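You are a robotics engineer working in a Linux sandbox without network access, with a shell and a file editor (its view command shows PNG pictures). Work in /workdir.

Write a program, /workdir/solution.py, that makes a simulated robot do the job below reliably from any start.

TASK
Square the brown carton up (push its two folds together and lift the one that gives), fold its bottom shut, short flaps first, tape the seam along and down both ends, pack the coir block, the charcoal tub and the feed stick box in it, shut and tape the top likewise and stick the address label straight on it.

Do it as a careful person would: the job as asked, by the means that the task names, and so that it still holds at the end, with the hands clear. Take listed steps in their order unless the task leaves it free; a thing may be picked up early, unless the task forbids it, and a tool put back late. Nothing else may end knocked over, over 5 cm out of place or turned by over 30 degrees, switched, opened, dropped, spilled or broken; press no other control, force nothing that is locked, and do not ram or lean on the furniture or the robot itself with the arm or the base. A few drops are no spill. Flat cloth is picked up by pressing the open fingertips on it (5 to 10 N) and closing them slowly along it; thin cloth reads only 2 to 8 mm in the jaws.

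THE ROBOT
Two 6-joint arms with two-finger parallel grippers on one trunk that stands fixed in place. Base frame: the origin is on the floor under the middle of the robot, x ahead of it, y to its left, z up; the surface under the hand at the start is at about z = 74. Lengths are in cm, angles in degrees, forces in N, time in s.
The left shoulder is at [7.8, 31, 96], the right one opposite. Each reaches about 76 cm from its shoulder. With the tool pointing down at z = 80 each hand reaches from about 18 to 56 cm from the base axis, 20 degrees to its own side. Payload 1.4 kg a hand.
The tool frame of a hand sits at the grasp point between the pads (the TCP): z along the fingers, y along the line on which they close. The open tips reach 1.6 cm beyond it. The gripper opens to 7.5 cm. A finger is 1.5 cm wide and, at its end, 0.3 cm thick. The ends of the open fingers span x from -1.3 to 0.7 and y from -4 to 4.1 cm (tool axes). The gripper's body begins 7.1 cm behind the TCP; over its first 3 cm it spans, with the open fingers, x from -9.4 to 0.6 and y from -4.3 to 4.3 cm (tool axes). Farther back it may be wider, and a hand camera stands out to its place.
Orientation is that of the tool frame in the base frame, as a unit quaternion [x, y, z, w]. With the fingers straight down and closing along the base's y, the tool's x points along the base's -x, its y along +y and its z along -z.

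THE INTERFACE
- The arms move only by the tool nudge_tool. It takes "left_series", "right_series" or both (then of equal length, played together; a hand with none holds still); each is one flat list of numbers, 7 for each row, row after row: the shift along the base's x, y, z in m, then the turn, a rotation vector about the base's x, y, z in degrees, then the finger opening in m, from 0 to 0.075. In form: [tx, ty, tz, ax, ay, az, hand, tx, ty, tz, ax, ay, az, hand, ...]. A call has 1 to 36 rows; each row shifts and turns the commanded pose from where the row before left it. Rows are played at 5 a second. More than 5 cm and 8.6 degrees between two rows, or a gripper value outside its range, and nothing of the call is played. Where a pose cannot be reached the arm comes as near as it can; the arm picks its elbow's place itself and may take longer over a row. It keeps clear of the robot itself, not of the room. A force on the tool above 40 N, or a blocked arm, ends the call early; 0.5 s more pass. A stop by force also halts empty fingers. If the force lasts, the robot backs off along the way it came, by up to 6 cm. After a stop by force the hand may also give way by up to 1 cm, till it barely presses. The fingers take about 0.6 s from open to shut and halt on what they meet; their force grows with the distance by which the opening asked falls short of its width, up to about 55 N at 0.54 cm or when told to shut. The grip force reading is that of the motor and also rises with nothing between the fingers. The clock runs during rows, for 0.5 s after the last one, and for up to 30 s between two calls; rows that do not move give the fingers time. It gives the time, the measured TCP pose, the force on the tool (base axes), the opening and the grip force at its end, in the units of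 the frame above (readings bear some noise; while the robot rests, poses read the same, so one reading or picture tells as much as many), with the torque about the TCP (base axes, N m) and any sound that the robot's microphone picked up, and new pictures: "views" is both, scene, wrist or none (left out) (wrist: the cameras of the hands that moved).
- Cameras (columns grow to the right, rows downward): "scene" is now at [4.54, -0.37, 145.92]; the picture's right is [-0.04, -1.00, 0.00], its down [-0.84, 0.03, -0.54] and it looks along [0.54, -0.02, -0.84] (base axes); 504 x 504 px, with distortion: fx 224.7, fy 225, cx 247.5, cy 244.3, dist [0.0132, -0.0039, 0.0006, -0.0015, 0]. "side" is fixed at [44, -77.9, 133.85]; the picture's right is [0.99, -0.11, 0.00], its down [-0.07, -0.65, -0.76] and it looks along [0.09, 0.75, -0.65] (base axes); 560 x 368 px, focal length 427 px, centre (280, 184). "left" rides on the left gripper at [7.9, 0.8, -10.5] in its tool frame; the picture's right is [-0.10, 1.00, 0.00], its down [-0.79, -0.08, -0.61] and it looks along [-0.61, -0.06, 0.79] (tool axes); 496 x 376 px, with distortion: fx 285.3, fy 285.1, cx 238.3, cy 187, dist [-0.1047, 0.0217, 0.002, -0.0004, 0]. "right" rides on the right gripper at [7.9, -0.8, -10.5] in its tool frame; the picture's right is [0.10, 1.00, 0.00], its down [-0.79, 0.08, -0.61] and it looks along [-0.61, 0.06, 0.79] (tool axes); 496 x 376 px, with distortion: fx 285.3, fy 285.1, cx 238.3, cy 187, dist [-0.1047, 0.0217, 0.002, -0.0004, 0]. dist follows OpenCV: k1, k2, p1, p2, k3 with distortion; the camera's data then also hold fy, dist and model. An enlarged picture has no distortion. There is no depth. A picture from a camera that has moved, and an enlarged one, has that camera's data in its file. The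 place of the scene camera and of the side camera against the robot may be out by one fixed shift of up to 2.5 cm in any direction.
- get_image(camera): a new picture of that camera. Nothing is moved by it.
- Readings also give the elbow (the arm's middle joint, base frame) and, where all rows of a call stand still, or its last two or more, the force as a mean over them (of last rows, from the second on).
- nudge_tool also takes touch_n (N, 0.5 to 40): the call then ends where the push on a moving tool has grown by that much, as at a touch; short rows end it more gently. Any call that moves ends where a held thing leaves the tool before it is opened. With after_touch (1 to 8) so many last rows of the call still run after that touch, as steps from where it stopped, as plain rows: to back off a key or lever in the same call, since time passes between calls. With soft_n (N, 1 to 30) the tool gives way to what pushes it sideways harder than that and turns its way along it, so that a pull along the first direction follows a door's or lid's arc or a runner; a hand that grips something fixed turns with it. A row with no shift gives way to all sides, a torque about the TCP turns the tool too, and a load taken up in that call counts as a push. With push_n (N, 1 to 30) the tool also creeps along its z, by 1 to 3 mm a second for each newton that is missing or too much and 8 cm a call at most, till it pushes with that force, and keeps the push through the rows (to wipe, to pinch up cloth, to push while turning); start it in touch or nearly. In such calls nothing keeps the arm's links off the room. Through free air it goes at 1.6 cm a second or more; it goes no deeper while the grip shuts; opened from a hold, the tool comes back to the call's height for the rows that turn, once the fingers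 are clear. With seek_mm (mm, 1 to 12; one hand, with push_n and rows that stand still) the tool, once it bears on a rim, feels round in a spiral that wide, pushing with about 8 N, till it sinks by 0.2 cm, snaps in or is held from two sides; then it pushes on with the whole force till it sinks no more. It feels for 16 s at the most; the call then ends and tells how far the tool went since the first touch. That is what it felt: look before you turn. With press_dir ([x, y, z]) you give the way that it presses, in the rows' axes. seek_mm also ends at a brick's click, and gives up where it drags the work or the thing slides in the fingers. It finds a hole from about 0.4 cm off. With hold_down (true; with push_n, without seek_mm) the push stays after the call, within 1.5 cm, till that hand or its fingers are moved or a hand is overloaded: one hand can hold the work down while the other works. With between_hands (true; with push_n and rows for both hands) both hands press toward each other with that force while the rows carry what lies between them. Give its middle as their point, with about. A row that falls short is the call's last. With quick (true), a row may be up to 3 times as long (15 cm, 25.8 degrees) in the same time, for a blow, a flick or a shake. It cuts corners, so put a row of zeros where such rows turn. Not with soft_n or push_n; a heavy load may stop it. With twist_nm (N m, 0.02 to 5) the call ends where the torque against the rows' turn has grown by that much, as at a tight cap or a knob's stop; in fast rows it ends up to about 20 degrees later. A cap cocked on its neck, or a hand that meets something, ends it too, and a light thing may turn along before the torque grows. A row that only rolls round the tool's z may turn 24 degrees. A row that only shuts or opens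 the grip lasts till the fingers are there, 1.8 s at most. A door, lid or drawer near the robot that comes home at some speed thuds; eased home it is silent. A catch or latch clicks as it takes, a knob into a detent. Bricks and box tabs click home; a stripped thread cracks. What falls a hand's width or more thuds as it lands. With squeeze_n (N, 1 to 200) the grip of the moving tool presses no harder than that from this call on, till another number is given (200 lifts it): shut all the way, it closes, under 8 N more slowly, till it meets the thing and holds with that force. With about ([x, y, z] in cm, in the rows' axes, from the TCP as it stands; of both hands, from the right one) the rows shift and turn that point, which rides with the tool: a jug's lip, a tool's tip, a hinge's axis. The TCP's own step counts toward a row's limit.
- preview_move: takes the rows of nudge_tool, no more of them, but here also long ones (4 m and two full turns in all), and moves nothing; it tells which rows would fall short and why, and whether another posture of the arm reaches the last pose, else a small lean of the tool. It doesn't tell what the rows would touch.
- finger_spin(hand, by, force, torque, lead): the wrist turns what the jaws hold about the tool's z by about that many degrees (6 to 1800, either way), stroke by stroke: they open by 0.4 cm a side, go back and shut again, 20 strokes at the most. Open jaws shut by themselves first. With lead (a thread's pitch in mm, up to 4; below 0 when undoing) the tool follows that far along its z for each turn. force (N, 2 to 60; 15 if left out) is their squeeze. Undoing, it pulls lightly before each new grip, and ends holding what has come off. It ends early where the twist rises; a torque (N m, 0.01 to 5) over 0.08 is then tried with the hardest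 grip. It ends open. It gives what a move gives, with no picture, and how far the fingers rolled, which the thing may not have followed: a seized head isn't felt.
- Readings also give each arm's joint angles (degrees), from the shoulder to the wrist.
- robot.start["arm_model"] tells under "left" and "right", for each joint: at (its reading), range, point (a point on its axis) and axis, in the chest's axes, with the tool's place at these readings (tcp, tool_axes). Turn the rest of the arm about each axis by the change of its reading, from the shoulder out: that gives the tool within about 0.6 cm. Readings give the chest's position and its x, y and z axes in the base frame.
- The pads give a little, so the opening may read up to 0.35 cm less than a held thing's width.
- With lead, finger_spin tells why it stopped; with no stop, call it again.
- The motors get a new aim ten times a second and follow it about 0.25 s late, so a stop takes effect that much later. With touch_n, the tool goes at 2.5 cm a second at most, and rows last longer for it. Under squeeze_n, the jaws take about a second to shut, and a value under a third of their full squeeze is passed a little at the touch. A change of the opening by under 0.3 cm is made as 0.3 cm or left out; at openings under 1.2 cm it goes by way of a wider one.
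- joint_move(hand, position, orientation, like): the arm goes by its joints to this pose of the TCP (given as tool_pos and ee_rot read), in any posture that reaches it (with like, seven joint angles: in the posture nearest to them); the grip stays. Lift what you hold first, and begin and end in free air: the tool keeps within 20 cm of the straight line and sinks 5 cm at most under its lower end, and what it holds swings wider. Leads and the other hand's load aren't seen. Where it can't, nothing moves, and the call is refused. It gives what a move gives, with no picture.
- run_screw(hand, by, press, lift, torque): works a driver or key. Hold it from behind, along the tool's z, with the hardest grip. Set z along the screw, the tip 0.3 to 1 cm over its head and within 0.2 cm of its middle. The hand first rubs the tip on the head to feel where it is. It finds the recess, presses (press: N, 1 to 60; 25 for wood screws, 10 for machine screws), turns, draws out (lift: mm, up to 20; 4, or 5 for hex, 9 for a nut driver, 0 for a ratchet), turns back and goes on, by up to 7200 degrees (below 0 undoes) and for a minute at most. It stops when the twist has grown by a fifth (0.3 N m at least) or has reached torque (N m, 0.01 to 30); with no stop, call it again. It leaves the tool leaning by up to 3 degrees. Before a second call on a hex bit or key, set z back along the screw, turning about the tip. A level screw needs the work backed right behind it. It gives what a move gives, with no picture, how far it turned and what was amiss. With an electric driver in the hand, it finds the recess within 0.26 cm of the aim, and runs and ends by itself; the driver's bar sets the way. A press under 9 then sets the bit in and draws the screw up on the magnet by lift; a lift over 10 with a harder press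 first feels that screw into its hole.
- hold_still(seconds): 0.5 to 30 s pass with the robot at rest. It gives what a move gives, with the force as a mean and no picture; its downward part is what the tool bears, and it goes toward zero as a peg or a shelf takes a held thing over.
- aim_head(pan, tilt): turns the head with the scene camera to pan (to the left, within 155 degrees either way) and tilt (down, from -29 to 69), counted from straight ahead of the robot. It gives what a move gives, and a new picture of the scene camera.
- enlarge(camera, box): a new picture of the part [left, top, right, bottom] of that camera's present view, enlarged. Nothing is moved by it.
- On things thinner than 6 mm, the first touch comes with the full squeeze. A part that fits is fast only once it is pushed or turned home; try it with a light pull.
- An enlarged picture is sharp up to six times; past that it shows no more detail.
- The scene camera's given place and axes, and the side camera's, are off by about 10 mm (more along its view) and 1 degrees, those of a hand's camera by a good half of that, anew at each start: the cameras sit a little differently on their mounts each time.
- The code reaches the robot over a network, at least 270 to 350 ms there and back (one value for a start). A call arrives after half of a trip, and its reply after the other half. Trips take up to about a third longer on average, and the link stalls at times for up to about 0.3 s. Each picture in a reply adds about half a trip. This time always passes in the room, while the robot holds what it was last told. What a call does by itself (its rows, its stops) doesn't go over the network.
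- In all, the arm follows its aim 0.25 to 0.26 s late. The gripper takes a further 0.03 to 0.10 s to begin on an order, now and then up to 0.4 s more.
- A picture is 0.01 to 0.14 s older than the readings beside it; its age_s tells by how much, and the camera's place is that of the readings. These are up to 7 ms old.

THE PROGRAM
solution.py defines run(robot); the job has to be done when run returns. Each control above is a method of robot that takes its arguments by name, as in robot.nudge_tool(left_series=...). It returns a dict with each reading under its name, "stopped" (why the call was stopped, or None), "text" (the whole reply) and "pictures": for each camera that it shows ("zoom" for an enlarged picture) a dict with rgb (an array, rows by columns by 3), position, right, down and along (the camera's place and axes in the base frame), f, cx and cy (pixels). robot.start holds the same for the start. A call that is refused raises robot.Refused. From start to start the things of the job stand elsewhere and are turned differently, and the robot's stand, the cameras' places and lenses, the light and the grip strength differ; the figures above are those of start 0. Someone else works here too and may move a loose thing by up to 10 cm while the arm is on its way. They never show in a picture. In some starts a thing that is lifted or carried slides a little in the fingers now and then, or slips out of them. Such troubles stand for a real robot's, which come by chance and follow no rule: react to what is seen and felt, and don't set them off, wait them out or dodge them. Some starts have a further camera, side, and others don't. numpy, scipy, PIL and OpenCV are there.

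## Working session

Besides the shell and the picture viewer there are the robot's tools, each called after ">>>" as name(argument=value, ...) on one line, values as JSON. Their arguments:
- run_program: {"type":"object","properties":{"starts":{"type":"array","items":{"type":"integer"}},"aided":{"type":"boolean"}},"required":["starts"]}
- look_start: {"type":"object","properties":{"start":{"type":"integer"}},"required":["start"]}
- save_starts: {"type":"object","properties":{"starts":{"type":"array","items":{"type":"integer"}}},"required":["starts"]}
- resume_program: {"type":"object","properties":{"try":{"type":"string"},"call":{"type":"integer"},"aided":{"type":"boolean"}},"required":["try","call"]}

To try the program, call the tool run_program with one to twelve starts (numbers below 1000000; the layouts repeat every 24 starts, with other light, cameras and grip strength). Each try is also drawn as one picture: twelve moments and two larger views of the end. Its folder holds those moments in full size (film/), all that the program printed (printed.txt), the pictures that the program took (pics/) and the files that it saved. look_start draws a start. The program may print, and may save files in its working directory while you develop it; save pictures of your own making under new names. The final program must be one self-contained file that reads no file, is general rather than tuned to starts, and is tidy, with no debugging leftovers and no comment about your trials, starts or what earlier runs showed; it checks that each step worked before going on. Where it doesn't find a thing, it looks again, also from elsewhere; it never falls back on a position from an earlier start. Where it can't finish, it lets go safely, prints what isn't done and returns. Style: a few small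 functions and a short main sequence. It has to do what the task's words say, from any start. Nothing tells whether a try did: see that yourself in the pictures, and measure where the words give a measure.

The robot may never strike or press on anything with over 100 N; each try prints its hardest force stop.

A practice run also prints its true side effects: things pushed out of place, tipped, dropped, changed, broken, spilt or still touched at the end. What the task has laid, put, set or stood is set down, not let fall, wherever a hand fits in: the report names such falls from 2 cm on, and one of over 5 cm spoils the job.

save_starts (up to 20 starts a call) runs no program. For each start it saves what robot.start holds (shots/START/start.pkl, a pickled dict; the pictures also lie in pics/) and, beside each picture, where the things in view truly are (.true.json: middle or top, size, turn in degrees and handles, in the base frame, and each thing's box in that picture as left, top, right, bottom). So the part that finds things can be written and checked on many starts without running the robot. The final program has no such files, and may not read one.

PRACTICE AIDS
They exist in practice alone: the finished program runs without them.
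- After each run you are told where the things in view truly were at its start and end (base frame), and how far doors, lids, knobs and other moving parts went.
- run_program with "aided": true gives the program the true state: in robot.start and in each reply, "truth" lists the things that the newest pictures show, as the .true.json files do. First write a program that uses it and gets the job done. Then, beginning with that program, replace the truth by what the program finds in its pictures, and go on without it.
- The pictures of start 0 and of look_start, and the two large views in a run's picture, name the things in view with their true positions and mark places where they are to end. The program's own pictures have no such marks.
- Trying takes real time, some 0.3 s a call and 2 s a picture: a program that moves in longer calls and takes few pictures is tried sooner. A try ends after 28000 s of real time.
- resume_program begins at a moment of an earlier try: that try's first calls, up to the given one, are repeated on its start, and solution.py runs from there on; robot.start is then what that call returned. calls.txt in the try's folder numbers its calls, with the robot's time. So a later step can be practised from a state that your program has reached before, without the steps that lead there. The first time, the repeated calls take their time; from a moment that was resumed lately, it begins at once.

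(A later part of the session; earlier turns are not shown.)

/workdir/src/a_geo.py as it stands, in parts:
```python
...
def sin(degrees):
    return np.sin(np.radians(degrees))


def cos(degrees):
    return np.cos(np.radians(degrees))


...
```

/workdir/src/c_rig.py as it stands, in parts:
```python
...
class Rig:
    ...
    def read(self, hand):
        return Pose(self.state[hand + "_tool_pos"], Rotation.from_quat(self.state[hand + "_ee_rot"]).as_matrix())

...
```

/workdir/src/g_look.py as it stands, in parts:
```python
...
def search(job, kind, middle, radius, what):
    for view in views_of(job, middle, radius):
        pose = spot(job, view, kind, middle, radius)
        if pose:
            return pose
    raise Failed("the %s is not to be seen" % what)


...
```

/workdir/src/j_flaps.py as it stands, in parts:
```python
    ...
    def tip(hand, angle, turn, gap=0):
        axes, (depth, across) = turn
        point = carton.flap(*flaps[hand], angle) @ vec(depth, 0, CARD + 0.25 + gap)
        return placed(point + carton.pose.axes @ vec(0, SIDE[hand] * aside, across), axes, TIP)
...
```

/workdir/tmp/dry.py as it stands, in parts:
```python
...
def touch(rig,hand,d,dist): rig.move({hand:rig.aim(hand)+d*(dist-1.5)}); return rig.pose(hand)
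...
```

```bash
cd /workdir && sed -n '/-- 1 /,/-- 4 /p' runs/091_start93/log.txt | cut -c1-200; echo; sed -n '/-- 1 /,/-- 5 /p' runs/091_start95/log.txt | cut -c1-220
```

```text
-- 1 lay the tape gun ready done, call 65, t 179, real 409
   > open the carton P(51.2,-24.7,74.0;-6) room 1.0 2s
   > slide the carton (array([ 0.4, -0.5, -0.8]), array([0.8, 0.6, 0. ])) room 2.2 0s
   > slide the carton (array([ 0.,  0., -1.]), array([ 0., -1.,  0.])) room 3.8 0s
    again P(53.0,-24.7,74.0;1) P(53.2,-24.5,74.0;-1)
   > open the carton P(51.2,-24.8,74.0;-6) room 1.0 2s
   > slide the carton (array([ 0.4, -0.5, -0.8]), array([0.8, 0.6, 0. ])) room 2.6 0s
   > slide the carton (array([ 0.,  0., -1.]), array([ 0., -1.,  0.])) room 3.8 0s
    again P(51.9,-24.8,74.0;-1) P(52.1,-25.5,74.0;-3)
   > open the carton P(51.2,-25.4,74.0;-6) room 1.0 1s
   > slide the carton (array([ 0.4, -0.5, -0.8]), array([0.8, 0.6, 0. ])) room 2.1 0s
   > slide the carton (array([ 0.,  0., -1.]), array([ 0., -1.,  0.])) room 3.7 0s
    again P(52.2,-25.4,74.0;-2) P(52.6,-26.1,74.0;-3)
   > square the carton 36 0.4 room 0.7 0s
   > square the carton 15 room 1.7 0s
    again P(52.3,-25.8,74.0;-3) P(52.5,-25.3,74.0;-4)
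    again P(52.3,-25.8,74.0;-3) P(52.5,-25.3,74.0;-4)
    saw C[ 53.2 -30.4  -0.1   0. ] roll 0 z -0.0 ang 6  q0.91  err [-0.3  0.2 -1.2 12.1] ang +0 
Trouble: the carton did not stay square.
   > open the carton P(53.2,-23.3,74.0;-6) room 1.0 2s
   > slide the carton (array([ 0.4, -0.5, -0.8]), array([0.8, 0.6, 0. ])) room 2.3 0s
   > slide the carton (array([ 0.,  0., -1.]), array([ 0., -1.,  0.])) room 3.7 0s
    again P(53.6,-23.3,74.0;1) P(54.0,-23.5,74.0;-0)
   > open the carton P(53.2,-23.9,74.0;-6) room 1.0 2s
   > slide the carton (array([ 0.4, -0.5, -0.8]), array([0.8, 0.6, 0. ])) room 1.8 0s
   > slide the carton (array([ 0.,  0., -1.]), array([ 0., -1.,  0.])) room 4.0 0s
    again P(54.3,-23.9,74.0;-3) P(54.6,-23.6,74.0;-4)
   > open the carton P(51.2,-24.4,74.0;-6) room 1.0 2s
   > slide the carton (array([ 0.4, -0.5, -0.8]), array([0.8, 0.6, 0. ])) room 1.5 0s
   > slide the carton (array([ 0.,  0., -1.]), array([ 0., -1.,  0.])) room 3.9 0s
    again P(54.1,-24.4,74.0;-5) P(54.2,-24.9,74.0;-6)
   > square the carton 36 0.4 room 1.0 0s
   > square the carton 15 room 1.9 0s
    again P(51.8,-24.7,74.0;-4) P(51.9,-24.2,74.0;-4)
    again P(51.8,-24.7,74.0;-4) P(52.1,-24.2,74.0;-5)
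    saw C[ 51.8 -30.7  -4.8   0. ] roll 0 z 0.0 ang 35  q0.88  err [-0.2  0.1 -0.4  0.1] ang +3 
   > square the carton 0.6 room 1.1 0s
   > square the carton 37 room 2.2 0s
    saw C[ 53.2 -30.4  -3.2   0. ] roll 0 z -0.0 ang 86  q0.77  err [ 0.3  0.1 -0.1  0. ] ang -1 
-- 2 square the carton up done, call 217, t 673, real 1412
   > make room for the carton 47.25 -25 28 room 2.1 0s
   > stand the carton up left -8 -60 -1 room 2.4 0s
    saw C[ 45.5 -25.   28.   90. ] roll 0 z 0.0 ang 86 bb=-9 rb=-3 q0.87  err [-0.   0.4 -1.5 -0. ] ang +2 rb -3/0
-- 3 stand it bottom up done, call 229, t 710, real 1507
   > fold a flap right 45 0 -20 -1 room 1.5 0s
    saw C[ 45.2 -24.5  28.8  90. ] roll 0 z 0.0 ang 86 bb=-12 lb=21 rb=-6 q0.88  err [-0.1  0.5 -1.3 -0.1] ang +2 rb -6/0
   > fold a flap right 40 2 30 1 room 1.6 0s
    saw C[ 44.7 -23.7  29.5  90. ] roll 0 z 0.0 ang 85 bb=-12 lb=20 rb=12 q0.90  err [-0.3  0.5 -1.5  0. ] ang +1 rb 12/17
   > push a flap in (array([ 0.3,  0.8, -0.5]), array([-0.3, -0.4, -0.9])) 5 3 room 1.5 12s
   > push a flap in (array([ 0.5, -0.4, -0.8]), array([-0.7,  0.4, -0.6])) 5 3 room 1.7 0s
    saw C[ 44.7 -23.2  31.   90. ] roll 0 z 0.0 ang 88 bb=-12 lb=45 rb=49 q0.88  err [-0.1  0.4 -1.6 -0.1] ang +1 rb 49/53
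   > overbend a short flap left -8 25 1 2 room 1.6 1s
    saw C[ 43.9 -22.5  27.7  90. ] roll 0 z 0.0 ang 88 bb=-12 lb=94 rb=48 q0.88  err [-0.1  0.5 -1.4 -0. ] ang +1 rb 48/53
   > overbend a short flap right 24 25 -1 0 room 1.4 1s
  !! #276 overbend:1794 set_. ['stopped in row 2 (right hand): the held thing left the tool; the commanded pose is now the measured one']
    saw C[ 44.1 -22.5  27.1  90. ] roll 0 z 0.0 ang 89 bb=-12 lb=88 rb=89 q0.85  err [ 0.   0.3 -1.9  0.1] ang +2 rb 89/94
-- 4 fold the bottom's short flaps done, call 282, t 927, real 1996

-- 1 lay the tape gun ready done, call 62, t 187, real 409
   > open the carton P(53.2,-23.9,74.0;-6) room 1.0 3s
   > slide the carton (array([ 0.4, -0.5, -0.8]), array([0.8, 0.6, 0. ])) room 2.4 0s
   > slide the carton (array([ 0.,  0., -1.]), array([ 0., -1.,  0.])) room 4.0 0s
    again P(53.2,-23.9,74.0;5) P(53.6,-24.1,74.0;4)
   > open the carton P(53.2,-24.6,74.0;-6) room 1.0 3s
   > slide the carton (array([ 0.4, -0.5, -0.8]), array([0.8, 0.6, 0. ])) room 1.8 0s
   > slide the carton (array([ 0.,  0., -1.]), array([ 0., -1.,  0.])) room 3.8 0s
    again P(54.1,-24.6,74.0;-2) P(54.1,-24.4,74.0;-3)
   > open the carton P(53.2,-24.5,74.0;-6) room 1.0 2s
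   > slide the carton (array([ 0.4, -0.5, -0.8]), array([0.8, 0.6, 0. ])) room 1.9 0s
   > slide the carton (array([ 0.,  0., -1.]), array([ 0., -1.,  0.])) room 3.8 0s
    again P(53.9,-24.5,74.0;-3) P(53.9,-24.4,74.0;-4)
   > square the carton 36 0.4 room 1.0 0s
   > square the carton 15 room 2.6 0s
    again P(53.9,-24.7,74.0;-3) P(53.9,-24.5,74.0;-4)
    again P(53.9,-24.7,74.0;-3) P(53.9,-24.6,74.0;-4)
  !! #123 ease_open:1507 _mv2. ['stopped in row 12 (left hand): the force on the tool passed its limit at 40 N (the readings are from after the stop); the commanded pose is now the measured one']
Trouble: a move was stopped in row 12 (left hand): the force on the tool passed its limit at 40 N (the readings are from after the stop).
   > open the carton P(53.2,-24.3,74.0;-6) room 1.0 2s
   > slide the carton (array([ 0.4, -0.5, -0.8]), array([0.8, 0.6, 0. ])) room 1.8 0s
   > slide the carton (array([ 0.,  0., -1.]), array([ 0., -1.,  0.])) room 3.9 0s
    again P(56.2,-22.3,74.0;-3) P(56.0,-21.0,74.0;-3)
Trouble: the carton was not under the hands.
   > open the carton P(53.2,-24.2,74.0;-6) room 1.0 2s
   > slide the carton (array([ 0.4, -0.5, -0.8]), array([0.8, 0.6, 0. ])) room 1.8 0s
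   > slide the carton (array([ 0.,  0., -1.]), array([ 0., -1.,  0.])) room 3.8 0s
    again P(56.4,-22.2,74.0;-2) P(56.0,-20.6,74.0;-2)
Trouble: the carton was not under the hands.
   > open the carton P(53.2,-24.2,74.0;-6) room 1.0 3s
   > slide the carton (array([ 0.4, -0.5, -0.8]), array([0.8, 0.6, 0. ])) room 1.8 0s
   > slide the carton (array([ 0.,  0., -1.]), array([ 0., -1.,  0.])) room 3.5 0s
    again P(56.4,-22.2,74.0;-0) P(56.3,-22.2,74.0;-1)
   > open the carton P(53.9,-24.5,74.0;-4) room 0.4 2s
   > square the carton 36 0.4 room 1.0 0s
   > square the carton 15 room 2.6 0s
    again P(53.9,-24.5,74.0;-4) P(53.9,-24.3,74.0;-5)
    again P(53.9,-24.5,74.0;-4) P(53.9,-24.3,74.0;-5)
    saw C[ 53.7 -30.5  -5.2   0. ] roll 0 z 0.0 ang 32  q0.94  err [-0.1  0.2  0.1  0. ] ang +1 
   > square the carton 0.6 room 1.1 0s
   > square the carton 37 room 2.5 0s
    saw C[ 55.  -30.2  -1.9   0. ] roll 0 z -0.0 ang 87  q0.91  err [0.1 0.3 0.2 0. ] ang -1 
-- 2 square the carton up done, call 221, t 686, real 1389
   > make room for the carton 47.25 -25 28 room 1.9 0s
   > stand the carton up left -8 -60 -1 room 2.4 0s
    saw C[ 45.3 -24.8  27.9  90. ] roll 0 z 0.0 ang 85 bb=-6 rb=-2 q0.96  err [-0.3  0.5 -0.4  0.1] ang +0 
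-- 3 stand it bottom up done, call 233, t 723, real 1492
   > fold a flap right 50 2 -10 -1 room 1.4 0s
    saw C[ 45.3 -24.5  27.3  90. ] roll 0 z 0.0 ang 86 bb=-6 fb=-2 lb=25 rb=-2 q0.96  err [-0.2  0.5 -0.8  0.1] ang +1 
   > fold a flap right 45 2 20 1 room 1.5 0s
    saw C[ 45.  -24.   28.7  90. ] roll 0 z 0.0 ang 84 bb=-7 fb=-2 lb=22 rb=19 q0.97  err [-0.2  0.3 -0.3  0.1] ang +0 
   > push a flap in (array([ 0.2,  0.5, -0.9]), array([-0.3,  0.9,  0.4])) 5 0 room 0.9 8s
   > push a flap in (array([ 0.3, -0.4, -0.9]), array([-0.5, -0.8,  0.2])) 5 0 room 1.5 0s
    JAM [array([-5., 12., 20.]), array([  1., -10.,  28.])]
    saw C[ 45.  -23.5  29.4  90. ] roll 0 z 0.0 ang 88 bb=-6 fb=-2 lb=43 rb=38 q0.96  err [-0.2  0.4  0.3  0.1] ang +1 
   > overbend a short flap left -16 25 1 2 room 2.1 1s
    saw C[ 44.5 -23.2  26.9  90. ] roll 0 z 0.0 ang 88 bb=-8 lb=97 rb=38 q0.96  err [-0.4  0.4 -0.3  0. ] ang +0 
Trouble: a short flap stands too high.
    saw C[ 44.5 -23.1  26.4  90. ] roll 0 z 0.0 ang 88 bb=-7 lb=96 rb=38 q0.95  err [-0.3  0.4 -0.7  0. ] ang +0 
   > push a flap in (array([ 0.2,  0.5, -0.9]), array([-0.9,  0.5,  0.1])) 5 0 room 1.3 2s
   > push a flap in (array([ 0.3, -0.4, -0.9]), array([-0.5, -0.8,  0.2])) 5 0 room 1.5 0s
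    saw C[ 44.4 -22.6  27.   90. ] roll 0 z 0.0 ang 87 bb=-7 lb=91 rb=51 q0.95  err [-0.3  0.4 -0.   0.1] ang -0 
   > overbend a short flap right 24 25 -1 0 room 1.4 1s
  !! #299 overbend:1794 set_. ['stopped in row 1 (right hand): the held thing left the tool; the commanded pose is now the measured one']
    saw C[ 44.3 -22.8  27.3  90. ] roll 0 z 0.0 ang 88 bb=-9 lb=87 rb=89 q0.94  err [-0.4  0.3  0.  -0.1] ang +0 rb 89/93
-- 4 fold the bottom's short flaps done, call 305, t 1004, real 2088
   > clamp the carton (array([ 0. , -1. , -0.3]), array([1., 0., 0.])) room 3.0 0s
   > clamp the carton (array([ 0.8,  0.5, -0.4]), array([-0.7,  0.5, -0.5])) room 2.6 0s
    saw C[ 47.1 -24.4  28.4  90. ] roll 0 z 0.0 ang 88 bb=-8 lb=88 rb=87 q0.92  err [-0.3  0.3 -0.1  0. ] ang +1 rb 87/91
   > fold a flap left 74 9.5 80 1 room 1.6 1s
    saw C[ 47.  -24.5  28.3  90. ] roll 0 z 0.0 ang 88 bb=-8 fb=36 lb=88 rb=87 q0.92  err [-0.3  0.3  0.5  0.1] ang +1 rb 87/91
   > fold a flap left 70 9.5 -90 -1 room 1.5 1s
    saw C[ 46.9 -24.6  28.5  90. ] roll 0 z 0.0 ang 88 bb=30 fb=36 lb=88 rb=87 q0.84  err [-0.3  0.3 -0.6 -0.1] ang +0 rb 87/91
   > push a flap in (array([ 0.3,  0.8, -0.5]), array([-0.5, -0.3, -0.8])) 5.3 0 room 1.9 1s
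   > push a flap in (array([ 0.7, -0.3, -0.6]), array([-0.6, -0.8, -0.3])) 5.3 0 room 0.9 2s
    saw C[ 46.6 -24.7  30.3  90. ] roll 0 z 0.0 ang 88 bb=47 fb=47 lb=88 rb=87 q0.84  err [-0.2  0.3 -0.3 -0.1] ang -0 rb 87/91
-- 5 fold the bottom's long flaps done, call 352, t 1179, real 2397
```

```bash
cd /workdir && grep -v "trav\.\|park\.\|touc\." runs/091_start95/trace.txt | awk '/-- 1 /{f=1} f' | grep -A1 "slide_flat\|ease_open" | grep -v "^--\|again\|>" | head -40 | cut -c1-220; echo; grep -A1 "ease_open" runs/091_start93/trace.txt | grep -v "^--\|again\|>" | awk 'NR<=44' | cut -c1-200 | tail -24
```

```text
  #72 t224 slide_flat:1473 _mv2. L tip[ 51.6 -17.8  74.7] lag[ 1.8 -1.9  2.2] F[ 3. -3.  6.] w0.00 R tip[ 53.6 -39.9  75.1] lag[ 0.5 -0.3  0.7] F[ 4.  0. 10.] w0.00
         C[ 54.1 -32.1   3.6  -0. ] roll 0 z 0.1 ang 2 
  #73 t227 slide_flat:1474 _mv2. L tip[ 53.1 -17.2  74.7] lag[ 0.8 -1.8  1.8] F[-4.  2.  7.] w0.00 R tip[ 51.9 -39.8  75.1] lag[ 3.5 -0.6  0.8] F[ 7.  1. 11.] w0.00
         C[ 53.8 -32.2  -2.9  -0. ] roll 0 z 0.1 ang 2 
  #74 t229 slide_flat:1475 _mv2. L tip[ 53.  -17.1  78.5] lag[-0.1  0.  -0.2] F[ 4. -4. -2.] w0.00 R tip[ 51.7 -39.7  78.9] lag[-0.2  0.1 -0.2] F[ 2.  1. -1.] w0.00
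         C[ 53.7 -32.2  -3.3  -0. ] roll 0 z 0.1 ang 2 
  #89 t280 slide_flat:1473 _mv2. L tip[ 53.1 -18.1  74.7] lag[ 1.5 -1.6  2.1] F[-2.  2.  6.] w0.00 R tip[ 52.4 -40.5  75.1] lag[ 0.5 -0.4  0.8] F[ 1.  0. 11.] w0.00
         C[ 53.7 -32.2  -3.3  -0. ] roll 0 z 0.1 ang 2 
  #90 t282 slide_flat:1474 _mv2. L tip[ 52.7 -18.2  74.6] lag[ 2.6 -1.7  2.7] F[ 5. -2.  7.] w0.00 R tip[ 51.8 -40.7  75. ] lag[ 3.4 -0.8  0.8] F[ 6.  1. 10.] w0.00
         C[ 53.5 -32.2  -3.6  -0. ] roll 0 z 0.1 ang 2 
  #91 t284 slide_flat:1475 _mv2. L tip[ 52.6 -18.1  78.5] lag[-0.1  0.2 -0.2] F[-5.  6. -0.] w0.00 R tip[ 51.7 -40.6  78.8] lag[-0.1  0.1 -0.2] F[ 2.  1. -0.] w0.00
         C[ 53.5 -32.2  -3.8  -0. ] roll 0 z 0.1 ang 2 
  #104 t331 slide_flat:1473 _mv2. L tip[ 52.4 -17.4  75.2] lag[ 0.8 -1.   1.1] F[ 3. -3.  2.] w0.00 R tip[ 52.  -40.4  75. ] lag[ 0.4 -0.3  0.6] F[-2.  2. 12.] w0.00
         C[ 53.5 -32.2  -3.7  -0.1] roll 1 z 0.0 ang 2 
  #105 t333 slide_flat:1474 _mv2. L tip[ 51.7 -17.4  74.9] lag[ 1.6 -1.   1.5] F[ 5. -4.  2.] w0.00 R tip[ 51.6 -40.4  75. ] lag[ 3.2 -0.6  0.8] F[ 5.  2. 13.] w0.00
         C[ 53.4 -32.2  -3.5  -0. ] roll 0 z 0.1 ang 2 
  #106 t336 slide_flat:1475 _mv2. L tip[ 51.7 -17.5  78.9] lag[ 0. -0.  0.] F[ 6. -6. -3.] w0.00 R tip[ 51.7 -40.6  78.8] lag[ 0.1 -0.2 -0.2] F[-4.  1. -0.] w0.00
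         C[ 53.4 -32.2  -3.5  -0. ] roll 0 z 0.1 ang 2 
  #112 t357 ease_open:1497 _mv2. R tip[ 49.7 -52.2  75.4] lag[ 0.1 -0.1 -0.2] F[0. 1. 2.] w0.00
         C[ 53.4 -32.2  -3.5  -0. ] roll 0 z 0.1 ang 2 
  #117 t370 ease_open:1497 _mv2. L tip[ 40.  -23.8  75.8] lag[-0.  -0.1  0.3] F[-0.  1.  0.] w0.00
         C[ 53.4 -32.2  -3.5  -0. ] roll 0 z 0.1 ang 2 
  #121 t382 ease_open:1504 _mv2. L tip[ 41.8 -23.7  74.3] lag[ 2.8 -3.3  4.5] F[-4.  0. 21.] w0.00
         C[ 53.8 -32.4  -3.9  -0. ] roll 0 z 0.1 ang 2 
  #122 t385 ease_open:1505 _mv2. R tip[ 49.3 -50.5  74.3] lag[ 0.4 -2.8 -0.1] F[-4. -5. -0.] w0.00 L tip[ 41.9 -24.   74.5] lag[ 3.1 -2.2  4.3] F[-3.  2. 22.] w0.00
         C[ 53.8 -32.4  -3.7  -0. ] roll 0 z 0.1 ang 2 
  #123 t389 ease_open:1507 _mv2. R tip[ 50.1 -49.1  79. ] lag[0. 0. 0.] F[ 4. -2.  0.] w0.00
         C[ 54.8 -29.6  -3.1  -0. ] roll 0 z 0.1 ang 2 
  !! #123 ease_open:1507 _mv2. ['stopped in row 12 (left hand): the force on the tool passed its limit at 40 N (the readings are from after the stop); the commanded pose is now the measured one']
Trouble: a move was stopped in row 12 (left hand): the force on the tool passed its limit at 40 N (the readings are from after the stop).
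  #181 t546 slide_flat:1473 _mv2. L tip[ 55.4 -15.8  74.6] lag[ 1.7 -1.6  2.3] F[-2.  2.  7.] w0.00 R tip[ 55.  -38.   75.1] lag[ 0.3 -0.2  0.7] F[-5.  1.  8.] w0.00
         C[ 56.3 -30.   -1.7  -0.1] roll 0 z 0.1 ang 2 
  #182 t550 slide_flat:1474 _mv2. L tip[ 52.7 -18.   74.7] lag[ 2.5 -1.   2.5] F[ 4. -0.  6.] w0.00 R tip[ 51.1 -39.9  75.1] lag[ 2.6 -0.   0.7] F[2. 1. 9.] w0.00
         C[ 53.2 -31.9  -5.   -0.2] roll 0 z 0.1 ang 2 
  #183 t552 slide_flat:1475 _mv2. L tip[ 52.7 -17.9  78.4] lag[-0.   0.  -0.3] F[ 2. -2. -2.] w0.00 R tip[ 51.1 -39.7  78.9] lag[ 0.   0.2 -0.2] F[ 1. -1. -1.] w0.00
         C[ 53.2 -31.9  -5.   -0.2] roll 0 z 0.1 ang 2 
  #189 t576 ease_open:1497 _mv2. R tip[ 48.9 -51.7  75.6] lag[0.  0.2 0. ] F[-1.  1.  1.] w0.00
         C[ 53.2 -32.   -5.   -0.1] roll -0 z 0.0 ang 2 
  #194 t589 ease_open:1497 _mv2. L tip[ 40.1 -23.1  75.5] lag[-0. -0.  0.] F[ 1. -2.  1.] w0.00
         C[ 53.2 -32.   -5.1  -0.1] roll 0 z 0.1 ang 2 

  #121 t362 ease_open:1505 _mv2. R tip[ 48.1 -51.6  74.2] lag[ 0.9 -3.2 -0.1] F[-2. -9.  0.] w0.00 L tip[ 40.4 -24.5  74.3] lag[ 3.  -2.1  4.4] F[-4.  6. 21.] w0.00
         C[ 52.5 -33.3  -3.7  -0. ] roll 0 z 0.1 ang 2 
  #122 t366 ease_open:1507 _mv2. R tip[ 47.6 -47.1  81. ] lag[-0.1 -0.2 -0.2] F[-0.  0. -1.] w0.00
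         C[ 53.6 -30.7   0.9  -0. ] roll 0 z 0.1 ang 2 
  #123 t372 ease_open:1507 _mv2. R tip[ 48.7 -36.5  87.8] lag[-0.1  0.  -0.1] F[ 6. -2.  0.] w0.00
         C[ 53.6 -30.7   0.9  -0.1] roll 0 z 0.1 ang 2 
  #124 t376 ease_open:1508 _mv2. R tip[ 47.5 -50.8  85.1] lag[-0.2  0.1 -0.1] F[-4.  2. -1.] w0.00 L tip[ 40.2 -24.2  73.5] lag[ 2.5 -3.2  4. ] F[-2. -2. 17.] w0.00
         C[ 53.6 -30.7   0.9   0. ] roll 0 z 0.0 ang 2 
  #125 t380 ease_open:1509 _mv2. L tip[ 35.4 -24.1  79.3] lag[-0.2 -0.   0.1] F[ 2. -6. -2.] w0.00
         C[ 53.6 -30.7   0.9  -0. ] roll 0 z 0.1 ang 2 
  #184 t567 ease_open:1496 trav. R tip[ 47.2 -52.   76.5] lag[ 0.2  0.2 -0.1] F[-4.  2.  1.] w0.00
         C[ 51.3 -32.2  -4.3   0. ] roll -0 z 0.1 ang 2 
  #185 t568 ease_open:1497 _mv2. R tip[ 47.1 -52.   75.5] lag[ 0.1  0.2 -0.1] F[-4.  4.  2.] w0.00
         C[ 51.3 -32.2  -4.3   0. ] roll -0 z 0.1 ang 2 
  #186 t571 ease_open:1498 touc. R tip[ 47.1 -52.1  74.3] lag[0. 0. 0.] F[-0.  0.  1.] w0.00
         C[ 51.3 -32.2  -4.3   0. ] roll -0 z 0.1 ang 2 
  #187 t572 ease_open:1498 touc. R tip[ 47.2 -52.   74.3] lag[0. 0. 0.] F[1. 0. 1.] w0.00
         C[ 51.3 -32.2  -4.3   0. ] roll -0 z 0.1 ang 2 
  #189 t580 ease_open:1496 trav. L tip[ 38.2 -23.   76.7] lag[0.1 0.1 0.1] F[-0.  3.  2.] w0.00
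         C[ 51.3 -32.2  -4.3  -0. ] roll 0 z 0.1 ang 2 
  #190 t581 ease_open:1497 _mv2. L tip[ 38.1 -23.2  75.8] lag[ 0.1 -0.1  0.3] F[-1.  0.  2.] w0.00
         C[ 51.3 -32.2  -4.3  -0. ] roll 0 z 0.1 ang 2 
  #191 t584 ease_open:1498 touc. L tip[ 38.3 -23.2  74.3] lag[0. 0. 0.] F[-0. -1.  1.] w0.00
         C[ 51.3 -32.2  -4.3  -0. ] roll 0 z 0.1 ang 2 
```

```bash
cd /workdir && for r in runs/08[2468]_start* runs/09[01]_start*; do grep -A1 "ease_open:.* _mv2" $r/trace.txt | grep -v "^--" | python -c "
import sys,re
L=sys.stdin.read().split('\n'); out=[]
for i,l in enumerate(L):
    if ' R tip' in l and ' L tip' in l and i+5<len(L) and 'C[' in L[i+1] and re.search(r'lag\[[^\]]*\] F',l) and 'ease_open' in L[i+2] and 'R tip' in L[i+2] and 'L tip' not in L[i+2]:
        g=lambda s:re.search(r'C\[([^\]]*)\].*ang (\d+)',s)
        a,b=g(L[i+1]),g(L[i+3])
        if a and b:
            A=[float(x) for x in a[1].split()]; 
            Lt=[float(x) for x in re.search(r'L tip\[([^\]]*)',l)[1].split()]; Rt=[float(x) for x in re.search(r'R tip\[([^\]]*)',l)[1].split()]
            import numpy as np
            c,s=np.cos(np.radians(A[2])),np.sin(np.radians(A[2])); loc=lambda p:(round(c*(p[0]-A[0])+s*(p[1]-A[1]),1),round(-s*(p[0]-A[0])+c*(p[1]-A[1])-7.5,1),p[2])
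            print('$(basename $r)','C',A[:3],'L',*loc(Lt),re.search(r'L tip.*?(F\[[^\]]*\])',l)[1],'R',*loc(Rt),re.search(r'R tip.*?(F\[[^\]]*\])',l)[1],'-> ang',b[2])
"; done
```

```text
084_start10 C [44.5, -24.4, -14.4] L -12.7 -0.4 74.0 F[-2.  2. 19.] R -2.3 -26.0 74.0 F[  0. -10.   3.] -> ang 28
084_start11 C [45.6, -28.4, -5.8] L -12.6 -0.5 74.1 F[-2.  4. 18.] R -3.1 -26.0 74.4 F[ 1. -8.  1.] -> ang 28
084_start12 C [46.2, -15.4, -30.8] L -12.9 -0.7 73.9 F[ 0.  0. 16.] R -2.3 -26.0 74.0 F[-2. -7.  5.] -> ang 28
084_start13 C [44.4, -27.0, -2.4] L -12.5 -0.6 73.8 F[-3. -1. 21.] R -3.0 -25.9 74.3 F[ 0. -7.  3.] -> ang 28
084_start14 C [47.2, -21.6, 5.4] L -12.2 -0.4 74.0 F[-3.  4. 17.] R -2.8 -26.0 74.5 F[ 2. -8.  2.] -> ang 28
084_start15 C [46.1, -18.8, -1.5] L -12.5 -0.3 74.0 F[-2.  2. 20.] R -2.8 -25.9 74.3 F[ 2. -8.  1.] -> ang 28
084_start16 C [51.0, -29.3, -8.0] L -12.7 -1.3 74.1 F[-4.  6. 20.] R -2.3 -26.4 74.4 F[-2. -6.  0.] -> ang 29
084_start17 C [38.8, -16.5, -30.0] L -13.0 -1.2 74.2 F[-4.  4. 18.] R -2.3 -26.4 74.3 F[-1. -9.  2.] -> ang 28
084_start18 C [48.0, -23.5, 4.4] L -12.7 -0.6 73.9 F[-4.  5. 19.] R -2.7 -25.9 74.2 F[-1. -6.  2.] -> ang 28
084_start6 C [46.8, -23.0, -3.2] L -12.9 -1.2 73.9 F[-3.  5. 19.] R -3.3 -26.1 73.7 F[ 3. -6.  2.] -> ang 28
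084_start8 C [45.5, -30.2, -7.2] L -12.8 -0.5 74.1 F[-3.  4. 19.] R -2.9 -25.9 74.2 F[-3. -6.  1.] -> ang 28
084_start9 C [46.7, -25.7, 0.9] L -12.8 -0.3 74.0 F[-0. -2. 18.] R -2.9 -26.1 74.3 F[ 3. -9.  3.] -> ang 28
086_start28 C [45.6, -25.3, -2.4] L -12.6 -0.3 73.9 F[-3.  4. 18.] R -2.7 -25.8 74.2 F[ 2. -8.  1.] -> ang 28
086_start31 C [46.6, -34.5, -4.8] L -12.4 -0.0 74.1 F[-4.  6. 20.] R -2.6 -25.7 74.1 F[ 2. -9.  2.] -> ang 29
086_start46 C [45.5, -29.0, -6.3] L -12.3 -0.5 73.9 F[-3.  4. 18.] R -2.4 -26.0 74.3 F[-2. -6.  4.] -> ang 28
088_start67 C [46.5, -25.5, -0.6] L -12.7 -0.4 73.8 F[-4. -1. 19.] R -2.9 -25.9 74.4 F[ 2. -8.  3.] -> ang 29
088_start68 C [50.9, -22.7, 5.2] L -12.6 -0.9 73.9 F[-4.  2. 21.] R -2.2 -25.9 74.4 F[ 1. -6.  1.] -> ang 28
088_start69 C [49.7, -32.2, 0.3] L -11.8 -0.6 74.4 F[-4.  4. 20.] R -3.0 -26.2 74.1 F[-4. -6.  2.] -> ang 2
088_start69 C [49.4, -32.4, -3.1] L -11.9 -0.4 74.4 F[-4.  5. 20.] R -2.9 -26.2 74.1 F[  3. -11.   2.] -> ang 2
088_start69 C [51.3, -31.6, -2.5] L -12.7 -1.0 73.7 F[-3.  4. 19.] R -2.8 -26.1 74.1 F[-2. -6.  4.] -> ang 28
088_start70 C [46.2, -29.2, -5.9] L -12.5 -0.7 74.0 F[-3. -0. 21.] R -2.8 -26.0 74.3 F[ 0. -6.  4.] -> ang 28
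088_start71 C [52.3, -32.1, -7.3] L -12.8 -0.8 73.8 F[-0.  1. 19.] R -2.6 -26.0 74.1 F[ 3. -8.  1.] -> ang 28
088_start72 C [45.2, -21.3, -4.5] L -12.3 -0.3 74.1 F[-3. -0. 18.] R -2.4 -25.7 74.2 F[ 4. -8.  1.] -> ang 28
088_start73 C [46.1, -23.9, -1.6] L -12.5 -0.0 73.8 F[-1.  0. 18.] R -2.9 -25.7 74.2 F[ 4. -8. -1.] -> ang 28
088_start74 C [45.7, -16.4, -5.9] L -12.4 -0.3 74.0 F[-2.  4. 17.] R -2.7 -26.1 74.2 F[ 4. -8.  2.] -> ang 28
088_start75 C [47.3, -12.0, 2.7] L -12.5 -0.4 74.0 F[-3.  3. 17.] R -2.5 -25.9 74.3 F[ 4. -7.  1.] -> ang 28
088_start76 C [45.6, -25.3, -2.6] L -12.8 -0.5 73.9 F[-3.  0. 18.] R -3.2 -25.8 74.2 F[-1. -5.  0.] -> ang 28
088_start77 C [45.7, -18.0, 9.7] L -12.4 -0.2 74.1 F[-3. -0. 17.] R -2.6 -25.7 74.4 F[-0. -6.  1.] -> ang 28
088_start78 C [43.8, -20.9, 1.6] L -12.4 -1.1 73.8 F[-2. -2. 18.] R -2.3 -26.4 74.3 F[ 4. -6. -1.] -> ang 28
090_start82 C [44.6, -24.4, -9.6] L -12.3 0.5 73.6 F[-3.  4. 20.] R -3.0 -25.3 74.1 F[-1. -8.  1.] -> ang 27
091_start100 C [45.5, -25.3, -3.0] L -12.8 -0.4 74.0 F[-2. -2. 17.] R -3.2 -25.8 74.1 F[-3. -6.  1.] -> ang 28
091_start101 C [45.5, -16.5, 9.9] L -12.4 -0.2 74.0 F[-4.  3. 19.] R -3.2 -25.9 74.2 F[ 2. -8.  3.] -> ang 29
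091_start102 C [43.7, -21.0, 1.8] L -12.3 -0.7 74.1 F[-3.  3. 20.] R -3.0 -26.4 74.4 F[ 3. -9.  2.] -> ang 28
091_start91 C [46.4, -25.7, -0.6] L -12.5 -0.3 74.1 F[-0. -1. 16.] R -3.0 -25.9 74.4 F[ 1. -8.  5.] -> ang 28
091_start92 C [50.1, -22.7, 6.0] L -12.6 -0.0 74.0 F[-3.  4. 18.] R -3.1 -26.0 74.5 F[ 4. -9.  3.] -> ang 28
091_start93 C [52.5, -33.3, -3.7] L -12.6 0.5 74.3 F[-4.  6. 21.] R -3.2 -26.0 74.2 F[-2. -9.  0.] -> ang 2
091_start93 C [51.8, -32.1, -4.6] L -12.7 0.6 73.8 F[-4.  5. 18.] R -2.9 -26.1 74.2 F[-2. -9.  0.] -> ang 29
091_start94 C [45.6, -29.0, -5.8] L -12.6 0.1 74.1 F[-4.  4. 19.] R -3.5 -25.8 74.4 F[-2. -8.  3.] -> ang 28
091_start95 C [53.8, -32.4, -3.7] L -12.4 0.1 74.5 F[-3.  2. 22.] R -3.3 -25.9 74.3 F[-4. -5. -0.] -> ang 2
091_start95 C [53.6, -31.9, -5.6] L -12.7 -0.0 73.9 F[-1.  1. 19.] R -3.1 -25.8 74.3 F[-3. -5.  1.] -> ang 28
091_start96 C [45.2, -21.3, -5.0] L -12.5 -0.3 74.0 F[-2.  1. 18.] R -2.9 -25.8 74.2 F[-2. -7.  2.] -> ang 28
091_start97 C [46.0, -24.0, -1.3] L -12.5 0.2 73.8 F[-2.  0. 20.] R -2.7 -25.7 74.2 F[ 4. -9.  5.] -> ang 28
091_start98 C [45.6, -16.3, -4.2] L -12.4 -0.1 74.0 F[-2.  2. 17.] R -2.8 -26.2 74.1 F[ 3. -9.  4.] -> ang 28
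091_start99 C [46.9, -12.1, 2.6] L -12.7 -0.5 74.0 F[-2.  0. 18.] R -3.0 -26.1 74.3 F[ 2. -7.  2.] -> ang 29
```

```bash
cd /workdir && cat > tmp/q1.py <<'E'
import glob,re,numpy as np
rows=[]
for r in sorted(glob.glob('/workdir/runs/08[2468]_start*')+glob.glob('/workdir/runs/09*_start*')):
    try: L=open(r+'/trace.txt').read().split('\n')
    except: continue
    num=lambda s:[float(x) for x in s.split()]
    for i,l in enumerate(L):
        if 'ease_open' in l and 'touc' in l and 'L tip' in l: touch=num(re.search(r'L tip\[([^\]]*)',l)[1]); ti=i
        if 'ease_open' in l and '_mv2' in l and 'R tip' not in l and 'L tip' in l and 'C[' in L[i+1]:
            F=num(re.search(r'F\[([^\]]*)',l)[1])
            if F[2]<12: continue
            p=num(re.search(r'L tip\[([^\]]*)',l)[1]); A=num(re.search(r'C\[([^\]]*)',L[i+1])[1]); A0=num(re.search(r'C\[([^\]]*)',L[ti+1])[1])
            c,s=np.cos(np.radians(A[2])),np.sin(np.radians(A[2])); loc=lambda p,A:c*(p[0]-A[0])+s*(p[1]-A[1])
            ang=re.search(r'ang (\d+)',L[i+5]); lean=[x for x in L[:i] if '> square the carton' in x][-2].split()[4:6]
            rows.append((round(p[2]-touch[2],1),r[14:],'x %.1f'%loc(p,A),'pushed %.1f'%loc(A,A0),'touch',touch[2],'F',F[2],lean,'ang',ang and ang[1]))
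for r in sorted(rows): print(*r)
E
python tmp/q1.py
```

```text
-0.6 088_start69 x -12.6 pushed 0.5 touch 74.2 F 20.0 ['36', '0.4'] ang 28
-0.6 088_start71 x -12.7 pushed 0.3 touch 74.3 F 22.0 ['36', '0.4'] ang 28
-0.6 091_start93 x -12.6 pushed 0.2 touch 74.3 F 22.0 ['36', '0.4'] ang 29
-0.6 091_start95 x -12.6 pushed 0.2 touch 74.4 F 20.0 ['36', '0.4'] ang 28
-0.5 084_start16 x -12.8 pushed 0.8 touch 74.5 F 22.0 ['36', '0.4'] ang 29
-0.5 084_start8 x -12.7 pushed 0.2 touch 74.5 F 20.0 ['36', '0.15'] ang 28
-0.5 086_start31 x -12.3 pushed 0.3 touch 74.5 F 20.0 ['36', '0.4'] ang 29
-0.4 084_start11 x -12.5 pushed 0.4 touch 74.3 F 20.0 ['36', '0.15'] ang 28
-0.4 084_start18 x -12.7 pushed 0.3 touch 74.2 F 20.0 ['36', '0.15'] ang 28
-0.4 084_start6 x -12.8 pushed 0.5 touch 74.2 F 22.0 ['36', '0.15'] ang 28
-0.4 086_start28 x -12.6 pushed 0.3 touch 74.2 F 19.0 ['36', '0.15'] ang 28
-0.4 086_start46 x -12.4 pushed 0.2 touch 74.2 F 20.0 ['36', '0.15'] ang 28
-0.4 088_start67 x -12.7 pushed 0.4 touch 74.1 F 22.0 ['36', '0.15'] ang 29
-0.4 088_start68 x -12.5 pushed 0.5 touch 74.2 F 22.0 ['36', '0.4'] ang 28
-0.4 088_start69 x -11.9 pushed 0.0 touch 74.6 F 22.0 ['36', '0.4'] ang 2
-0.4 088_start70 x -12.4 pushed 0.3 touch 74.3 F 21.0 ['36', '0.15'] ang 28
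-0.4 088_start76 x -12.9 pushed 0.3 touch 74.2 F 19.0 ['36', '0.15'] ang 28
-0.4 091_start92 x -12.6 pushed 0.3 touch 74.3 F 21.0 ['36', '0.15'] ang 28
-0.4 091_start94 x -12.6 pushed 0.1 touch 74.4 F 20.0 ['36', '0.15'] ang 28
-0.3 084_start10 x -12.7 pushed 0.5 touch 74.2 F 20.0 ['36', '0.15'] ang 28
-0.3 084_start12 x -13.0 pushed 0.3 touch 74.1 F 20.0 ['36', '0.15'] ang 28
-0.3 084_start13 x -12.4 pushed 0.1 touch 74.1 F 22.0 ['36', '0.15'] ang 28
-0.3 084_start15 x -12.4 pushed 0.3 touch 74.2 F 21.0 ['36', '0.15'] ang 28
-0.3 084_start9 x -12.7 pushed 0.4 touch 74.3 F 18.0 ['36', '0.15'] ang 28
-0.3 088_start69 x -11.9 pushed 0.1 touch 74.5 F 21.0 ['36', '0.4'] ang 2
-0.3 088_start73 x -12.4 pushed 0.3 touch 74.0 F 22.0 ['36', '0.15'] ang 28
-0.3 090_start82 x -12.3 pushed 0.0 touch 73.8 F 20.0 ['36', '0.15'] ang 27
-0.3 091_start100 x -12.8 pushed 0.3 touch 74.2 F 19.0 ['36', '0.15'] ang 28
-0.3 091_start102 x -12.3 pushed 0.3 touch 74.3 F 20.0 ['32', '0.15'] ang 28
-0.3 091_start91 x -12.4 pushed 0.3 touch 74.3 F 20.0 ['36', '0.15'] ang 28
-0.3 091_start95 x -12.6 pushed 0.4 touch 74.6 F 21.0 ['36', '0.4'] ang 2
-0.3 091_start96 x -12.4 pushed 0.3 touch 74.2 F 19.0 ['36', '0.15'] ang 28
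-0.3 091_start97 x -12.4 pushed 0.2 touch 74.1 F 22.0 ['36', '0.15'] ang 28
-0.3 091_start99 x -12.7 pushed 0.2 touch 74.2 F 18.0 ['36', '0.15'] ang 29
-0.2 084_start14 x -12.1 pushed 0.4 touch 74.2 F 20.0 ['36', '0.15'] ang 28
-0.2 084_start17 x -13.0 pushed 0.2 touch 74.3 F 21.0 ['36', '0.4'] ang 28
-0.2 088_start72 x -12.3 pushed 0.3 touch 74.2 F 20.0 ['36', '0.15'] ang 28
-0.2 088_start74 x -12.4 pushed 0.3 touch 74.1 F 20.0 ['36', '0.15'] ang 28
-0.2 088_start75 x -12.5 pushed 0.4 touch 74.2 F 20.0 ['36', '0.15'] ang 28
-0.2 088_start77 x -12.6 pushed 0.4 touch 74.2 F 19.0 ['36', '0.15'] ang 28
-0.2 088_start78 x -12.4 pushed 0.3 touch 73.9 F 19.0 ['32', '0.15'] ang 28
-0.2 091_start101 x -12.5 pushed 0.2 touch 74.2 F 20.0 ['36', '0.15'] ang 29
-0.2 091_start93 x -12.6 pushed 0.3 touch 74.3 F 22.0 ['36', '0.4'] ang 2
-0.2 091_start98 x -12.4 pushed 0.1 touch 74.1 F 19.0 ['36', '0.15'] ang 28
```

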